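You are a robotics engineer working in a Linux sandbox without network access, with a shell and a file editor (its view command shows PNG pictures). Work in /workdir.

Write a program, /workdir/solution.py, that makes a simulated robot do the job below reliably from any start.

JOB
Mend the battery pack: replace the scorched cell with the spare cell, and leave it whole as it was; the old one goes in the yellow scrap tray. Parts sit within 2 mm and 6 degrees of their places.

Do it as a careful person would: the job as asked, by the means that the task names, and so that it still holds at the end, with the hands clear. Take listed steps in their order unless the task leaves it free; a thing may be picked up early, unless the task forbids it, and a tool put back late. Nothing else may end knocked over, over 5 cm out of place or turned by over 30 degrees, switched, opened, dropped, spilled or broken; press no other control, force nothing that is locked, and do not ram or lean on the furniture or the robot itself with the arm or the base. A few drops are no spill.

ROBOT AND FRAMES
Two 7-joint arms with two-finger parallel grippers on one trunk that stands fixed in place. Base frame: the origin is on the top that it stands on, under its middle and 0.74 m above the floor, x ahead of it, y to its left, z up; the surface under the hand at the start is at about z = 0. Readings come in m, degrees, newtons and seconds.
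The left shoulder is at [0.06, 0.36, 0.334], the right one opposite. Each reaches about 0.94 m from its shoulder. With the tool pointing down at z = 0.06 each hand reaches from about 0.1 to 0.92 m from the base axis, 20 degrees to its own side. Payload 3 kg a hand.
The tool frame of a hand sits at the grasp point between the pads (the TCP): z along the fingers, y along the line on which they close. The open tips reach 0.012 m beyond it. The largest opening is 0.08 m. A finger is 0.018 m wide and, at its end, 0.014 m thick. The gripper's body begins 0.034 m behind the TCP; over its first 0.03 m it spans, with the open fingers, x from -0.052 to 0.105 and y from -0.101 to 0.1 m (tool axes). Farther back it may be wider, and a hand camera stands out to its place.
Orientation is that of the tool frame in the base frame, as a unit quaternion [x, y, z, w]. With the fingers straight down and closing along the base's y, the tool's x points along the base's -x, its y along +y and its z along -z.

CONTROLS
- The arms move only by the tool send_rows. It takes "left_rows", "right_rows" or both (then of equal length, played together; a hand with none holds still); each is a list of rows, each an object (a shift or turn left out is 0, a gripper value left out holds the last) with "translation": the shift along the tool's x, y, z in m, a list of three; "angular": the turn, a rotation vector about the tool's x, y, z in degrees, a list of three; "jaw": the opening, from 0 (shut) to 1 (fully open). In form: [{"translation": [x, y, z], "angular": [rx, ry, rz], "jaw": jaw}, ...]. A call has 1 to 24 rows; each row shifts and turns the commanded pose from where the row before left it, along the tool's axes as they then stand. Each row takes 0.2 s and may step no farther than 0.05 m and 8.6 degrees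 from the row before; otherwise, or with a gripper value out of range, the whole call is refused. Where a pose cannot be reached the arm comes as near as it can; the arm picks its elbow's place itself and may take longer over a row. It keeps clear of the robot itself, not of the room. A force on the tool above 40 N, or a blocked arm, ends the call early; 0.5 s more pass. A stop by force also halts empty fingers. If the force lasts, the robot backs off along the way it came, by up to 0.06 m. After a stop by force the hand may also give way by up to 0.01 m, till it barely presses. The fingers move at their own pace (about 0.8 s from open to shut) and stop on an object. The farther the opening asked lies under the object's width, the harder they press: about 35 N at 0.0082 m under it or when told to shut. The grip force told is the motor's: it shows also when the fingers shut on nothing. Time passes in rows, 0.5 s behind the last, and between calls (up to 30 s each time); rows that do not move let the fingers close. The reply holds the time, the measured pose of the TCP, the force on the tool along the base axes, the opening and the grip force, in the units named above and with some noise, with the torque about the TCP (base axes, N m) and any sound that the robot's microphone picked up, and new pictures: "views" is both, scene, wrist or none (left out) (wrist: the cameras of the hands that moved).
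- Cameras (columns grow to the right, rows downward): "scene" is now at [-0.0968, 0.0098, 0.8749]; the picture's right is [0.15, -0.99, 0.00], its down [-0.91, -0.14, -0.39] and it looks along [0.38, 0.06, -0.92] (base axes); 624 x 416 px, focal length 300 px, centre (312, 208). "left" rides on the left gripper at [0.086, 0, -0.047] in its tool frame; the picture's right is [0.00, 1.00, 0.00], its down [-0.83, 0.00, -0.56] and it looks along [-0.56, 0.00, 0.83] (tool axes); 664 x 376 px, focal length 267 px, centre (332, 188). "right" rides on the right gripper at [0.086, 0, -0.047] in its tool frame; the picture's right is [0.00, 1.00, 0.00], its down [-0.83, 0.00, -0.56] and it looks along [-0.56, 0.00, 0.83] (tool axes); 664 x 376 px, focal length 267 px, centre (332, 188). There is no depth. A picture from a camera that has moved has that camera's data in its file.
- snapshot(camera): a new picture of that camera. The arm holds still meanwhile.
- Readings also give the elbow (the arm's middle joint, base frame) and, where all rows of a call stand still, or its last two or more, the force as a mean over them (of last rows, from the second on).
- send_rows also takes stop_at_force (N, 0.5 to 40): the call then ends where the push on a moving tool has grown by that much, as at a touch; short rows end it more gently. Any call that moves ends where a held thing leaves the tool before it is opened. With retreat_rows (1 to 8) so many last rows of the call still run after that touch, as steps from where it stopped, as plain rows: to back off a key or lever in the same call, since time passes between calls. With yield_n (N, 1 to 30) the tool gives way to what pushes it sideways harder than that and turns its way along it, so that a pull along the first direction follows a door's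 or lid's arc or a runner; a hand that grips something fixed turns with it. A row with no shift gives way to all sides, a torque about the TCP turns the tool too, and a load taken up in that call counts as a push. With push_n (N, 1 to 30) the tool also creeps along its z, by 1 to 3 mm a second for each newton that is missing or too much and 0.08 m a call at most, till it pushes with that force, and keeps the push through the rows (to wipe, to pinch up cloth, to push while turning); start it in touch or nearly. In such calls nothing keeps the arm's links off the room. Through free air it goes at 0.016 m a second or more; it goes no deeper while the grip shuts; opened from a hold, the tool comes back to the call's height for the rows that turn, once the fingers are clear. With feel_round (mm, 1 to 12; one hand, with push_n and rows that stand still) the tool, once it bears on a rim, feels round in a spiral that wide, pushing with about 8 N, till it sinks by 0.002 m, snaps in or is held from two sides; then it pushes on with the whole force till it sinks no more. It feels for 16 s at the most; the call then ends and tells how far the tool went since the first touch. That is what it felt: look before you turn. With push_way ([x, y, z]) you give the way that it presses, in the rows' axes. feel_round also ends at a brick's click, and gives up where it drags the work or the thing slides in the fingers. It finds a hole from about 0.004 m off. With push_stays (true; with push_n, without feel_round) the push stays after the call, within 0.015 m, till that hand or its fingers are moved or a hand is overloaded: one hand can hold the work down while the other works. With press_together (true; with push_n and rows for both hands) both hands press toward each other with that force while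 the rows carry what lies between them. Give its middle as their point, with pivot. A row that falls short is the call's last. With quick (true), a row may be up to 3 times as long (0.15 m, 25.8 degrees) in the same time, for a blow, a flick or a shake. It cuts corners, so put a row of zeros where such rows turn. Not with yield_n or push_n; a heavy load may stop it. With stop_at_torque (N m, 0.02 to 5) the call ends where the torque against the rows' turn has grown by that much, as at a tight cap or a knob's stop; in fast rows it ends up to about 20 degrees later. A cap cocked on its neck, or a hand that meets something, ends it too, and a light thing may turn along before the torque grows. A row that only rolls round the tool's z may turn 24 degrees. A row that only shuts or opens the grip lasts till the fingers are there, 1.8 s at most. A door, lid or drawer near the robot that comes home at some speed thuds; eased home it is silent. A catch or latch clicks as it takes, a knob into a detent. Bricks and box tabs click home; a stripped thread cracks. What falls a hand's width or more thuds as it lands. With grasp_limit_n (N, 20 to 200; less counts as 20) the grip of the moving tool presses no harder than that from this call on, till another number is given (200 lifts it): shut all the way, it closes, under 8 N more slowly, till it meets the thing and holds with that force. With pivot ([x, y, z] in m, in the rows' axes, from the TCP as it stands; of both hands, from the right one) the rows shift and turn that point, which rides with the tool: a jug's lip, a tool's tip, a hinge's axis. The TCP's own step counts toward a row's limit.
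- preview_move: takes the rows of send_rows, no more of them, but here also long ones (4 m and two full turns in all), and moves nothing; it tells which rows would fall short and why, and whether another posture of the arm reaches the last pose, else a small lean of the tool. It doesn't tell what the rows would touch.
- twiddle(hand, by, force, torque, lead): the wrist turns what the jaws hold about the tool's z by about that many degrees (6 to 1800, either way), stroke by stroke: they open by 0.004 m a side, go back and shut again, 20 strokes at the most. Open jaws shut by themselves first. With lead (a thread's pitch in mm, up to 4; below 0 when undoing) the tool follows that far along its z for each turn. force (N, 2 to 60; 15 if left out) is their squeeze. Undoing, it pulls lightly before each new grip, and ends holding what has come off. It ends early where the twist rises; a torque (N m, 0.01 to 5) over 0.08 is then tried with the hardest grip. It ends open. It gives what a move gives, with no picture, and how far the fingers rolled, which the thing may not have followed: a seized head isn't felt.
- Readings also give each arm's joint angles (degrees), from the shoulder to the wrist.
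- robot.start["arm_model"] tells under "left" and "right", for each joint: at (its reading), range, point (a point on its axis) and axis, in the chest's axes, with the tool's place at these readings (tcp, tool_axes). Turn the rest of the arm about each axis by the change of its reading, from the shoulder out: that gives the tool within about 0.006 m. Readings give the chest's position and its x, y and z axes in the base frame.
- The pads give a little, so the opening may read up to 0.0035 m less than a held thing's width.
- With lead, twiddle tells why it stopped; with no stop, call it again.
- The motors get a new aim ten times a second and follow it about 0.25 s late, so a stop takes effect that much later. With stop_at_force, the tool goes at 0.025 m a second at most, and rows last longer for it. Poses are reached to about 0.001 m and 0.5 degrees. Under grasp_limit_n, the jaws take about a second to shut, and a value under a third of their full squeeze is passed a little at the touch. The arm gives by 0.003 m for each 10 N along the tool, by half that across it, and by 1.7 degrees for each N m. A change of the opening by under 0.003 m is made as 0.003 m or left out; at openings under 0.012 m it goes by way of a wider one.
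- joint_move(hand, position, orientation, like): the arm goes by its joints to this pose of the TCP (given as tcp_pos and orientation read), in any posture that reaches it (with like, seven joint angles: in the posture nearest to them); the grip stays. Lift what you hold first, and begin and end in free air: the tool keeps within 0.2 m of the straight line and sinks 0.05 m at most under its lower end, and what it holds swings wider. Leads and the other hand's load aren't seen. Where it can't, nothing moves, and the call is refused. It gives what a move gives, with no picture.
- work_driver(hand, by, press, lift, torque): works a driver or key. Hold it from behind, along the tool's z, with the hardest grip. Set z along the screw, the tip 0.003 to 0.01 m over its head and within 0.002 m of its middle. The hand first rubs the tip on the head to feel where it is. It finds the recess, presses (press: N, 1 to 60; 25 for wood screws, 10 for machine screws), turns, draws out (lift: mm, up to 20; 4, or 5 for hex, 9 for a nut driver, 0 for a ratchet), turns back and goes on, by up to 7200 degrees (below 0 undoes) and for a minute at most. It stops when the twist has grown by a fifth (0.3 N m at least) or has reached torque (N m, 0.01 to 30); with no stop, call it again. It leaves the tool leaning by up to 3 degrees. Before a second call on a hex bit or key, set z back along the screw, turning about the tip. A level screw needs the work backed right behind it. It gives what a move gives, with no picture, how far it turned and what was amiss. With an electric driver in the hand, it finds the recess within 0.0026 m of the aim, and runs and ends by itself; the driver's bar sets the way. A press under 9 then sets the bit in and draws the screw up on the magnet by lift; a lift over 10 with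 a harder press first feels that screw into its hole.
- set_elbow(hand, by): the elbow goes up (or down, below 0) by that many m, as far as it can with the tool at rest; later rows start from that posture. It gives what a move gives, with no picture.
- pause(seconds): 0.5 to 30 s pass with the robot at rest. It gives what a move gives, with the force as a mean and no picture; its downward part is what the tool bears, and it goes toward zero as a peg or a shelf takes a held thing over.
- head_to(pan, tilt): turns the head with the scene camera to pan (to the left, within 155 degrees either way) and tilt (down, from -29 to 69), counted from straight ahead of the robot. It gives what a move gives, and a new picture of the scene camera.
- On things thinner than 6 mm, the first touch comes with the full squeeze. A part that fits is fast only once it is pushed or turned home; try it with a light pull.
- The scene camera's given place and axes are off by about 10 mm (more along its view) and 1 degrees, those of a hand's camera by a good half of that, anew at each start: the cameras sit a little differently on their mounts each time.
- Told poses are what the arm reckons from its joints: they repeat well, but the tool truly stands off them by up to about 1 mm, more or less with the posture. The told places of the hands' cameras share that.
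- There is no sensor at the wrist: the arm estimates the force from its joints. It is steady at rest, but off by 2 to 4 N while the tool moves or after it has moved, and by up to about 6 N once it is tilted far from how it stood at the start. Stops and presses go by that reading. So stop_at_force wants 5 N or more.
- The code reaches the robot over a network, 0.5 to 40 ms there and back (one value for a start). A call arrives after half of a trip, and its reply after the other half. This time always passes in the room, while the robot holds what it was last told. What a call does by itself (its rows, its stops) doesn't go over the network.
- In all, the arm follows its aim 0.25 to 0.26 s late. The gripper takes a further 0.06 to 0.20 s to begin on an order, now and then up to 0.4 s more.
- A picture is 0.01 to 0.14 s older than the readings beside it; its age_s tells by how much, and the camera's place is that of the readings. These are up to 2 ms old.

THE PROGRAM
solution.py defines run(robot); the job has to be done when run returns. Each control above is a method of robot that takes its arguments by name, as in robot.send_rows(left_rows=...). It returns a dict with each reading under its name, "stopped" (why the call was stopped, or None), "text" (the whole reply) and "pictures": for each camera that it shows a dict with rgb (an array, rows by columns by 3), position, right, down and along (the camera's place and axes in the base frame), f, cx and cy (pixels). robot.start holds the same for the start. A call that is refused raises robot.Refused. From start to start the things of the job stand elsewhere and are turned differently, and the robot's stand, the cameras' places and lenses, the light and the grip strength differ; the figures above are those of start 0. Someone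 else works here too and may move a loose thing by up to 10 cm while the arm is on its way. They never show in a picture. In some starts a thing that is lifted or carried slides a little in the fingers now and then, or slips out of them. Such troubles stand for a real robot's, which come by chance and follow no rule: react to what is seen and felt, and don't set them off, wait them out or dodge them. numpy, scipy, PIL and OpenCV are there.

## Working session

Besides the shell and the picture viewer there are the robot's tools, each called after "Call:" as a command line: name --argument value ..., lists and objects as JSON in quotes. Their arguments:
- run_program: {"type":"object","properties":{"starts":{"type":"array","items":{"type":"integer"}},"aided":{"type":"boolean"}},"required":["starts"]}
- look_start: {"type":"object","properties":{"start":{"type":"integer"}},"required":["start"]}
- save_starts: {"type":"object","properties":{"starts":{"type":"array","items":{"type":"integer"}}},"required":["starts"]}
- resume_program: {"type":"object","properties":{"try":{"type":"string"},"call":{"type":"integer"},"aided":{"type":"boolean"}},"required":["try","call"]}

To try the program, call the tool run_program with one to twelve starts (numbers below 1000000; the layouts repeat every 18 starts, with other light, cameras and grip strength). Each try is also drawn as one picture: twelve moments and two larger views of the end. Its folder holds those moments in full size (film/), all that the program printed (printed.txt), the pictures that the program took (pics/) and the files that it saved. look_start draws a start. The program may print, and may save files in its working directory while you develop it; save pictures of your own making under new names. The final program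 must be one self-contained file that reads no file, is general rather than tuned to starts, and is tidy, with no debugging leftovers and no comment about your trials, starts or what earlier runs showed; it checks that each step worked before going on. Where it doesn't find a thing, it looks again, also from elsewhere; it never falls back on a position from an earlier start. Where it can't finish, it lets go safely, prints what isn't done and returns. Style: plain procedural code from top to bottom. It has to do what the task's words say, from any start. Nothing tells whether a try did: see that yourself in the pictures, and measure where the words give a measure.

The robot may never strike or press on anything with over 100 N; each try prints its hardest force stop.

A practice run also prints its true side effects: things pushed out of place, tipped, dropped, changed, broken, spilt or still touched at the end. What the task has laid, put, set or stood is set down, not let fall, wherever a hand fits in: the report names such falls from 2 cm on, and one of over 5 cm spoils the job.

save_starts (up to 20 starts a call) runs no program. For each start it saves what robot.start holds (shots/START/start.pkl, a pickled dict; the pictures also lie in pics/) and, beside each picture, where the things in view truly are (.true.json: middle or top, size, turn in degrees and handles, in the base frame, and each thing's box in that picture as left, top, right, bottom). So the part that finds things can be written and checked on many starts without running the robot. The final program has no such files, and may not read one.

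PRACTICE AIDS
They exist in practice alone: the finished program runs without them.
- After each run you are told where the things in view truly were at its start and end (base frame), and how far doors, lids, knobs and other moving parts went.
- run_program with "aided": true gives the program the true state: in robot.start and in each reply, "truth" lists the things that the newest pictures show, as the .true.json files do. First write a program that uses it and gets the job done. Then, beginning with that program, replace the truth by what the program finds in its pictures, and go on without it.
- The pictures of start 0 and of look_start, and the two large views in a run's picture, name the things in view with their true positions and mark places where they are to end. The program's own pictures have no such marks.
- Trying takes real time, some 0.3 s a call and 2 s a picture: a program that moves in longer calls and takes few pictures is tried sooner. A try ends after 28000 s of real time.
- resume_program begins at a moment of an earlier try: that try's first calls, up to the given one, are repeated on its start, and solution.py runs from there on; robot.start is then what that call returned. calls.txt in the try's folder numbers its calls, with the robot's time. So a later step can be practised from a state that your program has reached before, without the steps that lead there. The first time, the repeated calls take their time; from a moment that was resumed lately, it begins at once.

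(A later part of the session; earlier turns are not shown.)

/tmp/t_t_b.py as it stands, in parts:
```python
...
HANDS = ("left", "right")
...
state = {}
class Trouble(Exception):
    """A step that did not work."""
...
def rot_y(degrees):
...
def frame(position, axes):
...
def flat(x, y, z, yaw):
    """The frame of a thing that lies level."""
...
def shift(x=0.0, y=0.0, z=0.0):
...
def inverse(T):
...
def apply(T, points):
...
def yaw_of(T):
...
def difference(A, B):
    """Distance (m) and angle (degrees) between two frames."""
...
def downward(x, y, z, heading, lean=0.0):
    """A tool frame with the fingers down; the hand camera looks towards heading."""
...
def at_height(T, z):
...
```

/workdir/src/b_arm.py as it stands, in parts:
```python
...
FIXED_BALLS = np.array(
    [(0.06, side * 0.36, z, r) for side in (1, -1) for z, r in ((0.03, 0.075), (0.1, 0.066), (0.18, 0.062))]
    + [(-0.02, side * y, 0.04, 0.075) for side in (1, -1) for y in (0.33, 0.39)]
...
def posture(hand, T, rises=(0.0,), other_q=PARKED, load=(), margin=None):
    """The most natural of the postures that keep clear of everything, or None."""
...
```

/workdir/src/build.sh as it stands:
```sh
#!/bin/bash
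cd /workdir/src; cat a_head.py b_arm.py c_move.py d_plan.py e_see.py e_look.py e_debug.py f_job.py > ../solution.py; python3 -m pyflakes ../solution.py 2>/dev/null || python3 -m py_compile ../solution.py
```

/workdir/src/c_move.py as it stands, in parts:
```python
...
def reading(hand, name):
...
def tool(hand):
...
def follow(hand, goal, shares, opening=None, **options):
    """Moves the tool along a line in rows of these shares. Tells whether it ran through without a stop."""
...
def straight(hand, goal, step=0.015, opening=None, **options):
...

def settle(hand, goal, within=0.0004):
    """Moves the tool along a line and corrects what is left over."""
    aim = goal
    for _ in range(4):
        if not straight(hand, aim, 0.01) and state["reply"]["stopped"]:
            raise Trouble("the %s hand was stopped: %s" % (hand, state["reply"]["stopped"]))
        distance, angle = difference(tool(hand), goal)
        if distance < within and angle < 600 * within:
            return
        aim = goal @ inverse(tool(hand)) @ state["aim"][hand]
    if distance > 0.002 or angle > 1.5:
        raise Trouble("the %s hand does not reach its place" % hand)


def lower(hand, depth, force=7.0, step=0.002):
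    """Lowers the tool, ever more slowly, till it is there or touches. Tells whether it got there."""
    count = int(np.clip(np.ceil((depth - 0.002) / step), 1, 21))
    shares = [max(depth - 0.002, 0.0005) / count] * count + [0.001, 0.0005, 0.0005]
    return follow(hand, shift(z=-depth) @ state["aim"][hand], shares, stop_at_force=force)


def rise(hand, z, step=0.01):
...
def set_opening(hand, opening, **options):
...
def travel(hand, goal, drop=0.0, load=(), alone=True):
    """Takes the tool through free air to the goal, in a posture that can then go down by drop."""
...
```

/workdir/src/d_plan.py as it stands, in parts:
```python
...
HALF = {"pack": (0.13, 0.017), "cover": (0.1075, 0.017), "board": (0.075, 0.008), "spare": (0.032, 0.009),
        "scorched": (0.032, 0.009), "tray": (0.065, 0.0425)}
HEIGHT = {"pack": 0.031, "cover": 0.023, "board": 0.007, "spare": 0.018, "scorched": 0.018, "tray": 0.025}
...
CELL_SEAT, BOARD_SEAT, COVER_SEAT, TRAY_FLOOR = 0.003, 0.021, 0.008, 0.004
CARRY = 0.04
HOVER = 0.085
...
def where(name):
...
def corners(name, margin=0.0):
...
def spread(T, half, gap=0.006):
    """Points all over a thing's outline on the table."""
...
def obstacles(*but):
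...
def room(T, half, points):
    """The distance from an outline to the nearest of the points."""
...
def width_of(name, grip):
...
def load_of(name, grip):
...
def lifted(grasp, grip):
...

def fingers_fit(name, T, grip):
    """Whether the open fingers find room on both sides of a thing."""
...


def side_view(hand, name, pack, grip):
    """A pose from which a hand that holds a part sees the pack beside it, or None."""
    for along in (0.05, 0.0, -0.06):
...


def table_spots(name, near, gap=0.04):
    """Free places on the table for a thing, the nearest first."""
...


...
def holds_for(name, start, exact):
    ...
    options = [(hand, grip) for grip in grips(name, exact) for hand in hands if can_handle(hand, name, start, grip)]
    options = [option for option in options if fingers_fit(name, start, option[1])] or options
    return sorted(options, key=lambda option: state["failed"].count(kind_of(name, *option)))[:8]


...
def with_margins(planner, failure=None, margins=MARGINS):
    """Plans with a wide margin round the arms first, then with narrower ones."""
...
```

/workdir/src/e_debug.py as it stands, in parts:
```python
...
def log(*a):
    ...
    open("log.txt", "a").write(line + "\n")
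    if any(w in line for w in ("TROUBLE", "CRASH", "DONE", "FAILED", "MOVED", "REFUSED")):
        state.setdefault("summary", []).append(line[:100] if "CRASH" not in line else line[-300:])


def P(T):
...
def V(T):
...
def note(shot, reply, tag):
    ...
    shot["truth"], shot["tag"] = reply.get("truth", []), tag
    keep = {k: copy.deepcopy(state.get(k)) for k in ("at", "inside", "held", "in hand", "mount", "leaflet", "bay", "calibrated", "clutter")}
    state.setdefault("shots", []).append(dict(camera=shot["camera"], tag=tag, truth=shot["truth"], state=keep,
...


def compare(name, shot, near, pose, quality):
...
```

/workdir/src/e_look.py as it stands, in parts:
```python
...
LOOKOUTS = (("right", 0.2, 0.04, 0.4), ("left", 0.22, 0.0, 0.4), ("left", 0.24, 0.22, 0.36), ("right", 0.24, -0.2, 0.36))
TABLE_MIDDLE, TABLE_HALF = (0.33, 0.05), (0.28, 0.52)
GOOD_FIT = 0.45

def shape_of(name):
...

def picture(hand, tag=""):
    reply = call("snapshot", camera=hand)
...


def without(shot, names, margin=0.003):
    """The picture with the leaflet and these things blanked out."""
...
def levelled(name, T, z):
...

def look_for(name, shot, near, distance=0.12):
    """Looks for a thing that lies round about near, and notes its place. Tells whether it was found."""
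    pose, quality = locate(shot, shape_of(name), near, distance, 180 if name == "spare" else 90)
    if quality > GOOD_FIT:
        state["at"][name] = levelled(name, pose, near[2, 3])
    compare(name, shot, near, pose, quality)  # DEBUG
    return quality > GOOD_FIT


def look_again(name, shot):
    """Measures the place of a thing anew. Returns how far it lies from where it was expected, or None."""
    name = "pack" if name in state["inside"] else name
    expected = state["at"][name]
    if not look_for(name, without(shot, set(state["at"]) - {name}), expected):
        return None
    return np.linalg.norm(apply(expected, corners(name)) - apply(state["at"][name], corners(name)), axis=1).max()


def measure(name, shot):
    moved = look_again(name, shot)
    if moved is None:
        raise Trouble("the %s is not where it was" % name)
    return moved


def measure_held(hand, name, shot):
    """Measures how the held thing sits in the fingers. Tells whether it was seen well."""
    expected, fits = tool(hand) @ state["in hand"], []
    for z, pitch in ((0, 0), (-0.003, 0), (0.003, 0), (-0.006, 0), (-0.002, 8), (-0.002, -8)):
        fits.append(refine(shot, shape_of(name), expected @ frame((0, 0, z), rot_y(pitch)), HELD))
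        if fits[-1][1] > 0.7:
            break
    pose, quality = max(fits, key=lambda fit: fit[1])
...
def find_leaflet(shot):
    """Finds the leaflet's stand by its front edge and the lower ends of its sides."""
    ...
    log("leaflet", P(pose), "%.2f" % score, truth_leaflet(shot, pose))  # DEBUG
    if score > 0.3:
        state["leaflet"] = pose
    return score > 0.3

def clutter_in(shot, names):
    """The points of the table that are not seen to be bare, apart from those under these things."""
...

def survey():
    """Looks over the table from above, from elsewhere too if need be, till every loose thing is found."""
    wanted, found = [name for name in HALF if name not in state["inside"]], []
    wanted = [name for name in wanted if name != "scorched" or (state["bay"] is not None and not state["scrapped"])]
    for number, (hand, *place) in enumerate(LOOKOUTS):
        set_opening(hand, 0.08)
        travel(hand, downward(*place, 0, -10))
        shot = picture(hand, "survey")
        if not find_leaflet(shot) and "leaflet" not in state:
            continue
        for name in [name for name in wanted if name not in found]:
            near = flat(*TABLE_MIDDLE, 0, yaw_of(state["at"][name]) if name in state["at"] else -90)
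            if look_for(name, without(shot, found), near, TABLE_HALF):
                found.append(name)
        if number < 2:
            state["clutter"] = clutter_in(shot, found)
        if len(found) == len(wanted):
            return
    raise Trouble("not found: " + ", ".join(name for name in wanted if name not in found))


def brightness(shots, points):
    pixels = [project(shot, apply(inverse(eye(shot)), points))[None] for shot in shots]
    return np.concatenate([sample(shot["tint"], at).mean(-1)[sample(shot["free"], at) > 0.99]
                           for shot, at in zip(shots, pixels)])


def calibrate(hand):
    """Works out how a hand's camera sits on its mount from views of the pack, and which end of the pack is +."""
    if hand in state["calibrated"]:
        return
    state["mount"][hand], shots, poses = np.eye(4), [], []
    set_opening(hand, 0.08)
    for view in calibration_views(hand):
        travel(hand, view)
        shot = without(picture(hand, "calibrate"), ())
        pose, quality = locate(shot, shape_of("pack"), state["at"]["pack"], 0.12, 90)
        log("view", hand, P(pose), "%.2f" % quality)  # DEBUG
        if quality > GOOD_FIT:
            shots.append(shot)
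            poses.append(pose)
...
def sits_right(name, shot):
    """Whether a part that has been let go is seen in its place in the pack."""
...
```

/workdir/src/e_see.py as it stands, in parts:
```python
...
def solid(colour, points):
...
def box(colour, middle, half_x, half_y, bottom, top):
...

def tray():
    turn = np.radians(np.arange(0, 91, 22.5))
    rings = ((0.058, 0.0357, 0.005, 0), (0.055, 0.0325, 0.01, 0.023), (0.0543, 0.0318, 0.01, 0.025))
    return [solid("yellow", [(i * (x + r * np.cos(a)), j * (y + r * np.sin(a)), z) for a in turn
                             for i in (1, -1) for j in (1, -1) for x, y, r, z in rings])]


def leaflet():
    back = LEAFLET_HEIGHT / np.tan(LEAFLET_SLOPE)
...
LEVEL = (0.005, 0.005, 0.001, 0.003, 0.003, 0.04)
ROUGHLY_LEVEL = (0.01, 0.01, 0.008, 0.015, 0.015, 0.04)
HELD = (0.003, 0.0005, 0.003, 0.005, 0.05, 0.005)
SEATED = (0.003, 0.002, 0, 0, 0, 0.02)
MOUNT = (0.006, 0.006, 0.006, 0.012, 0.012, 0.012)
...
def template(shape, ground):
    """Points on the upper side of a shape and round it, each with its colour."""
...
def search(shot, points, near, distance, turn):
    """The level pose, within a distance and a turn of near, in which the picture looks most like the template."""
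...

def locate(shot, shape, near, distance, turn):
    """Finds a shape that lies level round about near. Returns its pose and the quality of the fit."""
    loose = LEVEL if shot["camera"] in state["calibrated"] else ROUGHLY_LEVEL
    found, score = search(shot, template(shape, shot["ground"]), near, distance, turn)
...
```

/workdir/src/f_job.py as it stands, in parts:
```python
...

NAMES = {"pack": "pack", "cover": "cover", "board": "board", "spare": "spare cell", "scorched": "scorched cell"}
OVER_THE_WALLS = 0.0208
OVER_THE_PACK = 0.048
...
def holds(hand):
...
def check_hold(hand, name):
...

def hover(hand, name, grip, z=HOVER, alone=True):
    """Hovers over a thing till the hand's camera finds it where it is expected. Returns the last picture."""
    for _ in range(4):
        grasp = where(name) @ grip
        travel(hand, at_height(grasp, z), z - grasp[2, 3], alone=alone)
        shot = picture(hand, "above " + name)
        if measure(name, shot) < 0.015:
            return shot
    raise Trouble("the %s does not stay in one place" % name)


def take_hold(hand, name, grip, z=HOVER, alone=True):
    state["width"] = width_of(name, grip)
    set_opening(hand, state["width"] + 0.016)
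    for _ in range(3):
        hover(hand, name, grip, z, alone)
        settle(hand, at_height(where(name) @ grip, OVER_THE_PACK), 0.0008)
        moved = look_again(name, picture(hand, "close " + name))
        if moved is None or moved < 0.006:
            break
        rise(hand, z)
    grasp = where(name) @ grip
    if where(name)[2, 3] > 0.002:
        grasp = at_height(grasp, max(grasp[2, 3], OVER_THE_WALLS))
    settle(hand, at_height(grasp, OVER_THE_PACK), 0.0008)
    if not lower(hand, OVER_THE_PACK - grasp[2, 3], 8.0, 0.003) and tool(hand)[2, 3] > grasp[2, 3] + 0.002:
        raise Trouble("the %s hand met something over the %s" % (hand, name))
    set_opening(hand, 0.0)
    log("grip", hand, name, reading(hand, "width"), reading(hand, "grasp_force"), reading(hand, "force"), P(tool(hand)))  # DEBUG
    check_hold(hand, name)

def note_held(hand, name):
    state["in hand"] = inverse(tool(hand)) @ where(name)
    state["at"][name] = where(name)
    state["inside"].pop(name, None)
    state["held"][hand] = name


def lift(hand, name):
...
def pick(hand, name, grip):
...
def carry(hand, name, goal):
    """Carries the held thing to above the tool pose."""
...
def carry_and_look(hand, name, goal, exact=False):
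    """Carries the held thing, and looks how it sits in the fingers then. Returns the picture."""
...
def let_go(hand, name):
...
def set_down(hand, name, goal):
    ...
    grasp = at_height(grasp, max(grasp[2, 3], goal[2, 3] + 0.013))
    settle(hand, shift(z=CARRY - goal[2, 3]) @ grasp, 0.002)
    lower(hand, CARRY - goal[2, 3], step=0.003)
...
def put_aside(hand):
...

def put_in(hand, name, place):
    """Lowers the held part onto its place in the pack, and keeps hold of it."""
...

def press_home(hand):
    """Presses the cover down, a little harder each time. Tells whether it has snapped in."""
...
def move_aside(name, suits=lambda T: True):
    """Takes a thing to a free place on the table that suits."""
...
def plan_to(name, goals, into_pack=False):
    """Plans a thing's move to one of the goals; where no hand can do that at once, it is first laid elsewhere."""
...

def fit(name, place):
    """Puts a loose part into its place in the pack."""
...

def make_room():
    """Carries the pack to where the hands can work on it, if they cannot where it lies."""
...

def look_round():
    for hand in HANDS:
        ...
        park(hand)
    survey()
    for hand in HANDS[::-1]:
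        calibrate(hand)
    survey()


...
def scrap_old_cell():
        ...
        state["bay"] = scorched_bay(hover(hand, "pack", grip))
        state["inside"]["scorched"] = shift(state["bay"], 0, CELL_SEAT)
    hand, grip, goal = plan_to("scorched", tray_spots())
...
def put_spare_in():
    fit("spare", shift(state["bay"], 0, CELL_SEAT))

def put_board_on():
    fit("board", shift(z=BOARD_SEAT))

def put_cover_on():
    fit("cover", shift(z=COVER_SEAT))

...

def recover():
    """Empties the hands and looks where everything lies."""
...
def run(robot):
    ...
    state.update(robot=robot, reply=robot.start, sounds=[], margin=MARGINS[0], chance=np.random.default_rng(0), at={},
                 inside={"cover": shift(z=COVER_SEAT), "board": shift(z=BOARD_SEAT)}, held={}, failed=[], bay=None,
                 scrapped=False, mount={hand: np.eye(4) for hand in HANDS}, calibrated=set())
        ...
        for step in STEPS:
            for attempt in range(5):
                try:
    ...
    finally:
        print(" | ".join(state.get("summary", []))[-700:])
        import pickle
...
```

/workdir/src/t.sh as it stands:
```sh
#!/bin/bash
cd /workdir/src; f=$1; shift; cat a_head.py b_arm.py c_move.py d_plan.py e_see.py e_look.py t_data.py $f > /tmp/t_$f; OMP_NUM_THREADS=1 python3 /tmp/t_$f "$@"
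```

```bash
cd /workdir/src; cp *.py old/ 2>/dev/null; python3 - <<'E'
def edit(name):
    global s,f
    if name is None or 'f' in globals():
        open(f,'w').write(s)
    if name: f=name; s=open(f).read()
def rep(a,b):
    global s
    assert s.count(a)==1,(a,s.count(a))
    s=s.replace(a,b)
def between(a,b,new):
    global s
    i=s.index(a); j=s.index(b,i)
    s=s[:i]+new+s[j:]

edit('b_arm.py')
rep('((0.03, 0.075), (0.1, 0.066), (0.18, 0.062))]','((0.03, 0.11), (0.1, 0.104), (0.18, 0.1))]')

edit('c_move.py')
between('def settle(','def lower(','''def settle(hand, goal):
    """Moves the tool along a line, and makes sure that it is there."""
    straight(hand, goal, 0.01)
    distance, angle = difference(tool(hand), goal)
    if state["reply"]["stopped"] or distance > 0.003 or angle > 2:
        raise Trouble("the %s hand does not reach its place" % hand)


''')

edit('e_see.py')
between('def tray():','def leaflet():','''def tray():
    return [box("yellow", 0, 0.064, 0.0415, 0, 0.024)]


''')

edit('e_look.py')
between('def look_for(','def measure_held(','''def look_for(name, shot, near, distance=0.12):
    """Looks for a thing that lies round about near, and notes its place. Tells whether it was found."""
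    if name == "tray":
        pose, quality = search(shot, template(tray(), "table"), near, distance, 90)
    else:
        pose, quality = locate(shot, shape_of(name), near, distance, 180 if name == "spare" else 90)
    found = quality > (GOOD_MATCH if name == "tray" else GOOD_FIT)
    if found:
        state["at"][name] = levelled(name, pose, near[2, 3])
    compare(name, shot, near, pose, quality)  # DEBUG
    return found


def look_again(name, shot):
    """Measures the place of a thing anew. Returns how far it lies from where it was expected, or None."""
    if name in state["astray"]:
        return 0.0
    name = "pack" if name in state["inside"] else name
    expected = state["at"][name]
    if not look_for(name, without(shot, set(state["at"]) - {name}), expected):
        return None
    return np.linalg.norm(apply(expected, corners(name)) - apply(state["at"][name], corners(name)), axis=1).max()


def measure(name, shot, allowed=1.0):
    moved = look_again(name, shot)
    if moved is None or moved > allowed:
        raise Trouble("the %s is not where it was" % name)
    return moved


''')
rep('GOOD_FIT = 0.45','GOOD_FIT, GOOD_MATCH = 0.45, 0.32')
rep('''    if score > 0.3:
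        state["leaflet"] = pose
    return score > 0.3''','''    if score > GOOD_MATCH:
        state["leaflet"] = pose
    return score > GOOD_MATCH''')
between('def survey():','def brightness(','''def survey():
    """Looks over the table from above, from elsewhere too if need be. Returns the loose things that it did not find."""
    missing = [name for name in HALF if name not in state["inside"]]
    missing = [name for name in missing if name != "scorched" or (state["bay"] is not None and not state["scrapped"])]
    found = []
    for number, (hand, *place) in enumerate(LOOKOUTS):
        set_opening(hand, 0.08)
        travel(hand, downward(*place, 0, -10))
        shot = picture(hand, "survey")
        if not find_leaflet(shot) and "leaflet" not in state:
            continue
        for name in list(missing):
            near = flat(*TABLE_MIDDLE, 0, yaw_of(state["at"][name]) if name in state["at"] else -90)
            hidden = set(found) | ({"pack"} & set(state["at"]) - {name})
            if look_for(name, without(shot, hidden), near, TABLE_HALF):
                missing.remove(name)
                found.append(name)
        if number < 2:
            state["clutter"] = clutter_in(shot, set(found) | {"pack"} & set(state["at"]))
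        if not missing:
            break
    state["astray"] = set()
    return missing


def find_astray(name):
    """Looks from close by for a part that has come to lie on something. Unseen, one lost over the pack is in it."""
    near = state["at"][name]
    over_the_pack = room(state["at"]["pack"], HALF["pack"], [near[:3, 3]]) < 0.03
    fits = [(state["at"]["pack"] @ seat_of(name), GOOD_FIT)] if over_the_pack else []
    if name in ("cover", "board") or not over_the_pack:
        views = [(hand, at_height(near @ downward(0, 0, 0, heading), 0.12)) for heading in (0, 180, 90, -90) for hand in HANDS]
        hand, view = with_margins(lambda: next((view for view in views if posture(*view) is not None), None),
                                  "no hand can look for the %s" % name)
        set_opening(hand, 0.08)
        travel(hand, view)
        shot = without(picture(hand, "astray"), ())
        for ground, z in LEVELS:
            fits.append(locate(dict(shot, ground=ground), shape_of(name), at_height(near, z), 0.07, 90, TILTED))
            compare(name, shot, near, *fits[-1])  # DEBUG
    pose, quality = max(fits, key=lambda fit: fit[1])
    if quality < GOOD_FIT:
        raise Trouble("the %s is not to be found" % name)
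    state["at"][name] = levelled(name, pose, max(pose[2, 3], 0.0))
    state["astray"].add(name)


''')
rep('GOOD_FIT, GOOD_MATCH','LEVELS = (("table", 0.003), ("table", 0.012), ("table", 0.024), ("black", 0.022), ("yellow", TRAY_FLOOR))\nGOOD_FIT, GOOD_MATCH')
rep('''def picture(hand''','''def seat_of(name):
    if name in ("cover", "board"):
        return shift(z=COVER_SEAT if name == "cover" else BOARD_SEAT)
    return shift(state["bay"], 0, CELL_SEAT)


def picture(hand''')

edit('e_see.py')
rep('SEATED = (','TILTED = (0.005, 0.005, 0.005, 0.05, 0.08, 0.04)\nSEATED = (')
rep('def locate(shot, shape, near, distance, turn):','def locate(shot, shape, near, distance, turn, loose=None):')
rep('    loose = LEVEL if shot["camera"] in state["calibrated"] else ROUGHLY_LEVEL','    loose = loose or (LEVEL if shot["camera"] in state["calibrated"] else ROUGHLY_LEVEL)')

edit('d_plan.py')
between('def fingers_fit(','def side_view(','''def finger_room(name, T, grip):
    """How much room there is for the fingers on the narrower side of a thing."""
    points, grasp = obstacles(name, "pack" if T[2, 3] > 0.002 else name), T @ grip
    x, y, _ = abs(apply(inverse(flat(*grasp[:3, 3], yaw_of(grasp))), points)).T
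    return y[x < 0.012].min(initial=1.0) - width_of(name, grip) / 2


''')
rep('''    options = [option for option in options if fingers_fit(name, start, option[1])] or options
''','''    rooms = [min(finger_room(name, start, grip), 0.023) for _, grip in options]
    options = [option for option, free in zip(options, rooms) if free > max(rooms) - 0.002]
''')
between('def side_view(','def table_spots(','''def side_view(hand, name, pack, grip, first=1):
    """A pose from which a hand that holds a part sees the pack beside it, or None."""
    for along in (0.05, 0.0, -0.06):
        for side in (first, -first):
            view = lifted(pack @ shift(np.sign(grip[0, 0]) * along, side * 0.065) @ grip, grip)
            if posture(hand, view, load=load_of(name, grip)) is not None:
                return view
    return None


''')

edit('f_job.py')
between('def hover(','def note_held(','''def hover(hand, name, grip, z=HOVER, alone=True):
    """Takes a hand above a thing, and returns a picture in which that is still where it was."""
    grasp = where(name) @ grip
    travel(hand, at_height(grasp, z), z - grasp[2, 3], alone=alone)
    shot = picture(hand, "above " + name)
    measure(name, shot, 0.015)
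    return shot


def take_hold(hand, name, grip, z=HOVER, alone=True):
    state["width"] = width_of(name, grip)
    set_opening(hand, state["width"] + 2 * np.clip(finger_room(name, where(name), grip) - 0.016, 0.003, 0.008))
    hover(hand, name, grip, z, alone)
    above = max(OVER_THE_PACK, (where(name) @ grip)[2, 3] + 0.012)
    settle(hand, at_height(where(name) @ grip, above))
    if (look_again(name, picture(hand, "close " + name)) or 0) > 0.006:
        raise Trouble("the %s has moved" % name)
    grasp = where(name) @ grip
    if where(name)[2, 3] > 0.002:
        grasp = at_height(grasp, max(grasp[2, 3], OVER_THE_WALLS))
    settle(hand, at_height(grasp, above))
    if not lower(hand, above - grasp[2, 3], 8.0, 0.003) and tool(hand)[2, 3] > grasp[2, 3] + 0.002:
        raise Trouble("the %s hand met something over the %s" % (hand, name))
    set_opening(hand, 0.0)
    log("grip", hand, name, reading(hand, "width"), reading(hand, "grasp_force"), reading(hand, "force"), P(tool(hand)))  # DEBUG
    check_hold(hand, name)


''')
rep('''    state["inside"].pop(name, None)
    state["held"][hand] = name''','''    state["inside"].pop(name, None)
    state["astray"].discard(name)
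    state["held"][hand] = name''')
rep('shift(z=CARRY - goal[2, 3]) @ grasp, 0.002)','shift(z=CARRY - goal[2, 3]) @ grasp)')
between('def put_in(','def press_home(','''def lead_cover_in(hand, place):
    """Dips one end of the cover between the pack's end blocks, pushes it against its block and lays the other end in."""
    end = np.sign(inverse(state["in hand"])[0, 0]) * -1
    poses = [state["at"]["pack"] @ frame((end * along, 0, z), rot_y(end * pitch)) @ inverse(state["in hand"])
             for along, z, pitch in ((-0.003, CARRY, 3), (-0.003, 0.031, 3), (0.002, 0.031, 3), (0.003, 0.024, 0))]
    settle(hand, poses[0])
    if not all(follow(hand, pose, [1] * 5, stop_at_force=8.0) for pose in poses[1:]):
        return False
    lower(hand, 0.024 - place[2, 3])
    log("led in", V(inverse(state["at"]["pack"]) @ tool(hand) @ state["in hand"]), bool(state["reply"]["stopped"]))  # DEBUG
    return (tool(hand) @ state["in hand"])[2, 3] < place[2, 3] + 0.004 and press_home(hand)


def lay_in(hand, place):
    """Lowers the held part straight onto its place. Tells whether it got there."""
    grasp = state["at"]["pack"] @ place @ inverse(state["in hand"])
    grasp = at_height(grasp, max(grasp[2, 3], OVER_THE_WALLS))
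    depth = HEIGHT["pack"] - place[2, 3]
    settle(hand, shift(z=depth) @ grasp)
    lower(hand, depth)
    log("laid in", V(inverse(grasp) @ tool(hand)), reading(hand, "force"), bool(state["reply"]["stopped"]))  # DEBUG
    return tool(hand)[2, 3] < grasp[2, 3] + 0.0018


def put_in(hand, name):
    """Brings the held part into its place in the pack, and keeps hold of it."""
    side = 1 if apply(inverse(state["at"]["pack"]), tool(hand)[:3, 3])[1] > 0 else -1
    for _ in range(3):
        for _ in range(3):
            view = with_margins(lambda: side_view(hand, name, state["at"]["pack"], inverse(state["in hand"]), side),
                                "the %s hand has no view of the pack" % hand)
            if measure("pack", carry_and_look(hand, name, view, True)) < 0.005:
                break
        carry(hand, name, state["at"]["pack"] @ seat_of(name) @ inverse(state["in hand"]))
        state["sounds"].clear()
        seated = (lead_cover_in if name == "cover" else lay_in)(hand, seat_of(name))
        check_hold(hand, name)
        if seated:
            return
        log("RETRY put in", name)  # DEBUG
        lift(hand, name)
    raise Trouble("the %s does not go into its place" % name)


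''')
between('def fit(','def make_room(','''def fit(name):
    """Puts a loose part into its place in the pack."""
    make_room()
    hand, grip, _ = plan_to(name, [state["at"]["pack"] @ seat_of(name)], True)
    pick(hand, name, grip)
    put_in(hand, name)
    released = let_go(hand, name)
    del state["at"][name]
    state["inside"][name] = seat_of(name)
    if not sits_right(name, picture(hand, "check " + name)):
        del state["inside"][name]
        state["at"][name] = released
        raise Trouble("the %s does not sit right" % name)


''')
rep('''    survey()
    for hand in HANDS[::-1]:
        calibrate(hand)
    survey()
''','''    find_all()
    for hand in HANDS[::-1]:
        calibrate(hand)
    find_all()
''')
rep('''def look_round():''','''def find_all():
    missing = survey()
    if missing:
        raise Trouble("not found: " + ", ".join(missing))


def look_round():''')
rep('fit("spare", shift(state["bay"], 0, CELL_SEAT))','fit("spare")')
rep('fit("board", shift(z=BOARD_SEAT))','fit("board")')
rep('fit("cover", shift(z=COVER_SEAT))','fit("cover")')
rep('state["inside"]["scorched"] = shift(state["bay"], 0, CELL_SEAT)','state["inside"]["scorched"] = seat_of("scorched")')
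between('def recover():','STEPS = ','''def empty_hands():
    for hand in HANDS:
        if hand in state["held"] and not holds(hand):
            state["at"][state["held"].pop(hand)] = tool(hand) @ state["in hand"]
        if hand not in state["held"]:
            set_opening(hand, max(0.03, float(reading(hand, "width")) + 0.01))
            rise(hand, HOVER)
    for hand in list(state["held"]):
        lift(hand, state["held"][hand])
        put_aside(hand)


def recover():
    """Empties the hands, looks where everything lies, and clears away parts that lie on or against the pack."""
    state["failed"].append(state.pop("trying", None))
    empty_hands()
    missing = survey()
    parts = [name for name in PARTS if name in state["at"]]
    if "tray" in missing or any(name not in state["at"] for name in missing) or missing == ["pack"]:
        raise Trouble("not found: " + ", ".join(missing))
    for name in parts:
        if name in missing:
            find_astray(name)
        if name == "scorched" and room(state["at"]["tray"], HALF["tray"], [where(name)[:3, 3]]) == 0:
            state["scrapped"] = True
            del state["at"][name]
        elif name == "scorched" and where(name)[2, 3] == CELL_SEAT:
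            state["inside"][name] = seat_of(name)
            state["astray"].remove(name)
            del state["at"][name]
        elif name in missing or room(where("pack"), HALF["pack"], spread(where(name), HALF[name])) < 0.025:
            move_aside(name)


''')
rep('NAMES = {"pack": "pack", "cover": "cover", "board": "board", "spare": "spare cell", "scorched": "scorched cell"}','PARTS = ("cover", "board", "spare", "scorched")')
rep('held={}, failed=[],','held={}, astray=set(), failed=[],')
rep('for attempt in range(5):','for attempt in range(7):')
edit('e_debug.py')
rep('"REFUSED")','"REFUSED", "RETRY")')
rep('"calibrated", "clutter")','"calibrated", "clutter", "astray")')
edit(None)
E
./build.sh; ./t.sh t_b.py | awk '/\[/{printf "%s %s %s|",$2,$3,$4; next}{print "\n"$0}' | cut -c1-400
```

```text
survey
0.59 -1.66 -1.36|0.6 -1.85 0.24|0.68 -2.1 -0.88|0.58 1.85 -1.39|0.53 -0.15 -0.79|0.58 -0.42 2.66|0.6 -0.24 -2.04|0.67 1.15 -1.25|0.51 -1.43 -1.1|0.63 0.77 -0.62|0.64 -3.54 3.38|0.57 0.64 -0.27|
carry scorched
0.48 3.82 -1.21|0.46 0.52 -0.98|0.46 2.44 -0.93|0.37 6.04 -1.26|0.5 1.31 0.71|0.49 0.9 -3.62|0.51 -0.66 3.1|0.46 -4.93 0.96|0.46 -3.51 0.09|
in tray
0.61 -0.13 -1.22|0.66 -1.11 -0.95|0.55 2.17 0.29|0.44 -0.64 -0.43|0.64 -0.31 1.52|0.6 -2.55 2.45|0.52 -1.52 0.17|
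```

```bash
cd /workdir/src; python3 - <<'E'
s=open('e_see.py').read()
s=s.replace('''    return [box("yellow", 0, 0.064, 0.0415, 0, 0.024)]''','''    corner = ((0.065, 0.0365), (0.059, 0.0425))
    return [solid("yellow", [(i * x, j * y, z) for x, y in corner for i in (1, -1) for j in (1, -1) for z in (0, 0.024)])]''')
open('e_see.py','w').write(s)
s=open('f_job.py').read()
s=s.replace('print(" | ".join(state.get("summary", []))[-700:])','print(" | ".join(state.get("summary", []))[-400:])')
open('f_job.py','w').write(s)
s=open('e_debug.py').read()
s=s.replace('line[:100] if','line[1:5] + line[8:70].replace("TROUBLE the", "T") if')
open('e_debug.py','w').write(s)
E
./build.sh; ./t.sh t_b.py | awk '/\[/{printf "%s %s %s|",$2,$3,$4; next}{print "\n"$0}' | cut -c1-400
```

```text
survey
0.6 -1.66 -1.36|0.68 -1.85 0.24|0.72 0.39 -1.09|0.65 1.85 -1.39|0.64 -0.15 -0.79|0.64 0.47 5.|0.64 -0.24 -2.04|0.73 1.15 -1.25|0.55 -1.43 -1.1|0.67 0.77 -0.62|0.68 -3.54 3.38|0.67 0.64 -0.27|
carry scorched
0.48 3.82 -1.21|0.47 2.59 0.42|0.49 2.44 -0.93|0.4 -1.23 0.55|0.52 1.31 0.71|0.47 1.42 -1.17|0.55 -0.35 0.62|0.45 -4.93 0.96|0.45 1.49 0.09|
in tray
0.62 2.26 -1.95|0.7 0.96 0.45|0.58 2.17 0.29|0.49 -0.64 -0.43|0.67 -0.31 1.52|0.62 -2.55 2.45|0.52 0.98 0.17|
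```

Call:
run_program --starts '[66,67,68,70,73,74,75,76]' --aided true

```text
start 66: the program ran to its end; ended at 305 s after 205 calls; force stops 0; side effects: pk rest was pushed out of place; picture: runs/024_start66/film.png
truly, at the start (base frame, m): battery pack shell middle [0.277, 0.078, 0.016], turned -113.0 degrees; spare cell middle [0.207, -0.212, 0.009], turned -153.0 degrees; pack cover middle [0.277, 0.078, 0.02], turned -113.0 degrees; scrap top [0.312, 0.337, 0.004], turned -73.0 degrees; leaflet middle [0.515, 0.217, 0.133], turned -94.0 degrees; yellow scrap tray middle [0.312, 0.337, 0.013], turned -73.0 degrees
truly, at the end (base frame, m): battery pack shell middle [0.303, -0.129, 0.016], turned -109.0 degrees; pack cover middle [0.303, -0.129, 0.02], turned -109.0 degrees; scorched cell middle [0.312, 0.336, 0.013], turned -74.0 degrees; scrap top [0.312, 0.337, 0.004], turned -73.0 degrees; leaflet middle [0.515, 0.217, 0.133], turned -94.0 degrees
 100 see #16 left carry cover : cover q 0.63 (0.3689 -0.1427 0.023 |  106 T cover met something on the way down |  305 DONE

start 67: the program ran to its end; ended at 394 s after 241 calls; force stops 0; side effects: none; picture: runs/024_start67/film.png
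truly, at the start (base frame, m): battery pack shell middle [0.201, 0.1, 0.016], turned -102.0 degrees; spare cell middle [0.181, -0.101, 0.009], turned 155.0 degrees; pack cover middle [0.201, 0.1, 0.02], turned -102.0 degrees; scrap top [0.382, 0.089, 0.004], turned 146.0 degrees; leaflet middle [0.616, 0.066, 0.133], turned -92.0 degrees; yellow scrap tray middle [0.382, 0.089, 0.013], turned 146.0 degrees; spare cell rest middle [0.278, -0.115, 0.003], turned -90.0 degrees
truly, at the end (base frame, m): battery pack shell middle [0.202, 0.099, 0.016], turned -102.0 degrees; lithium cell middle [0.217, 0.17, 0.012], turned -102.0 degrees; spare cell middle [0.202, 0.1, 0.012], turned -102.0 degrees; lithium cell middle [0.187, 0.029, 0.012], turned -102.0 degrees; protection board middle [0.202, 0.1, 0.025], turned -102.0 degrees; pack cover middle [0.202, 0.099, 0.02], turned -102.0 degrees; scorched cell middle [0.376, 0.091, 0.013], turned -35.0 degrees; scrap top [0.382, 0.089, 0.004], turned 146.0 degrees
 300 RETRY put in cover |  303 T pack is not where it was |  393 DONE

start 68: the program ran to its end; ended at 314 s after 203 calls; force stops 0; side effects: none; picture: runs/024_start68/film.png
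truly, at the start (base frame, m): battery pack shell middle [0.177, 0.094, 0.016], turned -94.0 degrees; spare cell middle [0.312, 0.16, 0.009], turned 164.0 degrees; pack cover middle [0.177, 0.094, 0.02], turned -94.0 degrees; scrap top [0.231, 0.347, 0.004], turned -85.0 degrees; leaflet middle [0.522, 0.143, 0.133], turned -74.0 degrees; yellow scrap tray middle [0.231, 0.347, 0.013], turned -85.0 degrees
truly, at the end (base frame, m): battery pack shell middle [0.177, 0.094, 0.016], turned -94.0 degrees; lithium cell middle [0.172, 0.022, 0.012], turned -94.0 degrees; protection board middle [0.176, 0.094, 0.025], turned -94.0 degrees; pack cover middle [0.177, 0.094, 0.02], turned -94.0 degrees; scorched cell middle [0.235, 0.328, 0.013], turned 7.0 degrees; scrap top [0.231, 0.347, 0.004], turned -85.0 degrees
 313 DONE

start 70: the program ran to its end; ended at 277 s after 184 calls; force stops 0; side effects: none; picture: runs/024_start70/film.png
truly, at the start (base frame, m): battery pack shell middle [0.295, -0.022, 0.016], turned -109.0 degrees; spare cell middle [0.157, -0.13, 0.009], turned -138.0 degrees; pack cover middle [0.295, -0.022, 0.02], turned -109.0 degrees; scrap top [0.173, 0.261, 0.004], turned -76.0 degrees; leaflet middle [0.518, 0.083, 0.133], turned -94.0 degrees; spare cell rest middle [0.228, -0.215, 0.003], turned -90.0 degrees; yellow scrap tray middle [0.173, 0.261, 0.013], turned -76.0 degrees
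truly, at the end (base frame, m): battery pack shell middle [0.294, -0.026, 0.016], turned -109.0 degrees; pack cover middle [0.294, -0.026, 0.02], turned -109.0 degrees; scorched cell middle [0.178, 0.242, 0.013], turned -19.0 degrees; scrap top [0.173, 0.261, 0.004], turned -76.0 degrees
 249 RETRY put in cover |  276 DONE

start 73: the program ran to its end; ended at 275 s after 175 calls; force stops 0; side effects: none; picture: runs/024_start73/film.png
truly, at the start (base frame, m): battery pack shell middle [0.266, -0.022, 0.016], turned -131.0 degrees; spare cell middle [0.227, -0.298, 0.009], turned -157.0 degrees; pack cover middle [0.266, -0.022, 0.02], turned -131.0 degrees; scrap top [0.223, 0.217, 0.004], turned -106.0 degrees; leaflet middle [0.51, -0.051, 0.133], turned -95.0 degrees
truly, at the end (base frame, m): battery pack shell middle [0.262, -0.022, 0.016], turned -132.0 degrees; lithium cell middle [0.31, 0.032, 0.012], turned -132.0 degrees; spare cell middle [0.263, -0.022, 0.012], turned -132.0 degrees; lithium cell middle [0.214, -0.076, 0.012], turned -132.0 degrees; protection board middle [0.262, -0.023, 0.025], turned -132.0 degrees; pack cover middle [0.262, -0.022, 0.02], turned -132.0 degrees; scorched cell middle [0.221, 0.206, 0.013], turned -15.0 degrees; scrap top [0.223, 0.217, 0.004], turned -106.0 degrees
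 274 DONE

start 74: the program ran to its end; ended at 304 s after 186 calls; force stops 0; side effects: none; picture: runs/024_start74/film.png
truly, at the start (base frame, m): battery pack shell middle [0.246, 0.094, 0.016], turned -128.0 degrees; spare cell middle [0.228, -0.081, 0.009], turned -92.0 degrees; pack cover middle [0.246, 0.094, 0.02], turned -128.0 degrees; scrap top [0.238, 0.299, 0.004], turned -78.0 degrees; leaflet middle [0.516, 0.156, 0.133], turned -80.0 degrees; spare cell rest middle [0.278, -0.115, 0.003], turned -90.0 degrees; yellow scrap tray middle [0.238, 0.299, 0.013], turned -78.0 degrees
truly, at the end (base frame, m): battery pack shell middle [0.245, 0.088, 0.016], turned -128.0 degrees; lithium cell middle [0.289, 0.145, 0.012], turned -128.0 degrees; spare cell middle [0.245, 0.089, 0.012], turned -128.0 degrees; lithium cell middle [0.201, 0.03, 0.012], turned -128.0 degrees; protection board middle [0.245, 0.088, 0.025], turned -128.0 degrees; pack cover middle [0.245, 0.088, 0.02], turned -128.0 degrees; scorched cell middle [0.236, 0.298, 0.013], turned -47.0 degrees; scrap top [0.238, 0.299, 0.004], turned -78.0 degrees
 226 RETRY put in board |  274 RETRY put in cover |  304 DONE

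start 75: the program ran to its end; ended at 326 s after 214 calls; force stops 0; side effects: none; picture: runs/024_start75/film.png
truly, at the start (base frame, m): battery pack shell middle [0.18, 0.144, 0.016], turned -82.0 degrees; spare cell middle [0.197, -0.076, 0.009], turned 177.0 degrees; pack cover middle [0.18, 0.144, 0.02], turned -82.0 degrees; scrap top [0.346, 0.118, 0.004], turned -163.0 degrees; leaflet middle [0.586, 0.096, 0.133], turned -104.0 degrees; yellow scrap tray middle [0.346, 0.118, 0.013], turned -163.0 degrees; spare cell rest middle [0.278, -0.115, 0.003], turned -90.0 degrees
truly, at the end (base frame, m): battery pack shell middle [0.193, 0.118, 0.016], turned -82.0 degrees; spare cell middle [0.193, 0.119, 0.012], turned -82.0 degrees; lithium cell middle [0.204, 0.047, 0.012], turned -82.0 degrees; pack cover middle [0.193, 0.118, 0.02], turned -82.0 degrees; scorched cell middle [0.343, 0.115, 0.013], turned -164.0 degrees; scrap top [0.346, 0.118, 0.004], turned -163.0 degrees
 326 DONE

start 76: the program ran to its end; ended at 466 s after 273 calls; force stops 0; side effects: none; picture: runs/024_start76/film.png
truly, at the start (base frame, m): battery pack shell middle [0.278, 0.081, 0.016], turned -96.0 degrees; spare cell middle [0.165, -0.091, 0.009], turned 15.0 degrees; pack cover middle [0.278, 0.081, 0.02], turned -96.0 degrees; scrap top [0.209, 0.307, 0.004], turned -97.0 degrees; leaflet middle [0.514, 0.077, 0.133], turned -93.0 degrees; yellow scrap tray middle [0.209, 0.307, 0.013], turned -97.0 degrees
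truly, at the end (base frame, m): battery pack shell middle [0.277, 0.079, 0.016], turned -96.0 degrees; pack cover middle [0.277, 0.079, 0.02], turned -96.0 degrees; scorched cell middle [0.198, 0.251, 0.013], turned -15.0 degrees; scrap top [0.201, 0.268, 0.004], turned -105.0 degrees
 232 T scorched met something on the way down |  246 T scorched met something on the way down |  282 see #33 right carry scorched : scorched q 0.91 (0.1994 0.2633 |  287 T scorched met something on the way down |  377 see #47 right close board : board q 0.88 (0.1574 0.0994 -0.00 |  377 T board has moved |  465 DONE
```

```bash
cd /workdir && ls && ls src && wc -l src/*.py && ls runs | tail -20
```

```text
__pycache__
base.py
kin.py
main.py
montage.py
pics
rot.py
runs
shots
solution.py
src
start0
t1.py
t2.py
t3.py
tri.py
v
a_head.py
b_arm.py
build.sh
c_move.py
d_plan.py
e_debug.py
e_look.py
e_see.py
e_stub.py
f_job.py
old
par.sh
t.sh
t_b.py
t_c.py
t_cal.py
t_cv.py
t_data.py
t_h.py
t_l.py
t_m.py
t_o.py
t_park.py
t_plan.py
t_r.py
t_reach.py
t_reach2.py
t_res.py
t_w.py
t_x.py
t_y.py
t_z.py
x_play.py
x_set.py
    85 src/a_head.py
   131 src/b_arm.py
   202 src/c_move.py
   193 src/d_plan.py
    52 src/e_debug.py
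   234 src/e_look.py
   336 src/e_see.py
   119 src/e_stub.py
   401 src/f_job.py
    16 src/t_b.py
    22 src/t_c.py
    16 src/t_cal.py
     9 src/t_cv.py
   162 src/t_data.py
    23 src/t_h.py
    24 src/t_l.py
     1 src/t_m.py
    18 src/t_o.py
     9 src/t_park.py
    25 src/t_plan.py
     7 src/t_r.py
    13 src/t_reach.py
    14 src/t_reach2.py
    19 src/t_res.py
    43 src/t_w.py
    46 src/t_x.py
    19 src/t_y.py
    10 src/t_z.py
    34 src/x_play.py
    40 src/x_set.py
  2323 total
020_start69
020_start70
020_start71
020_start73
020_start74
020_start75
020_start76
020_start77
020_start78
021_start67
022_start0
023_start0
024_start66
024_start67
024_start68
024_start70
024_start73
024_start74
024_start75
024_start76
```

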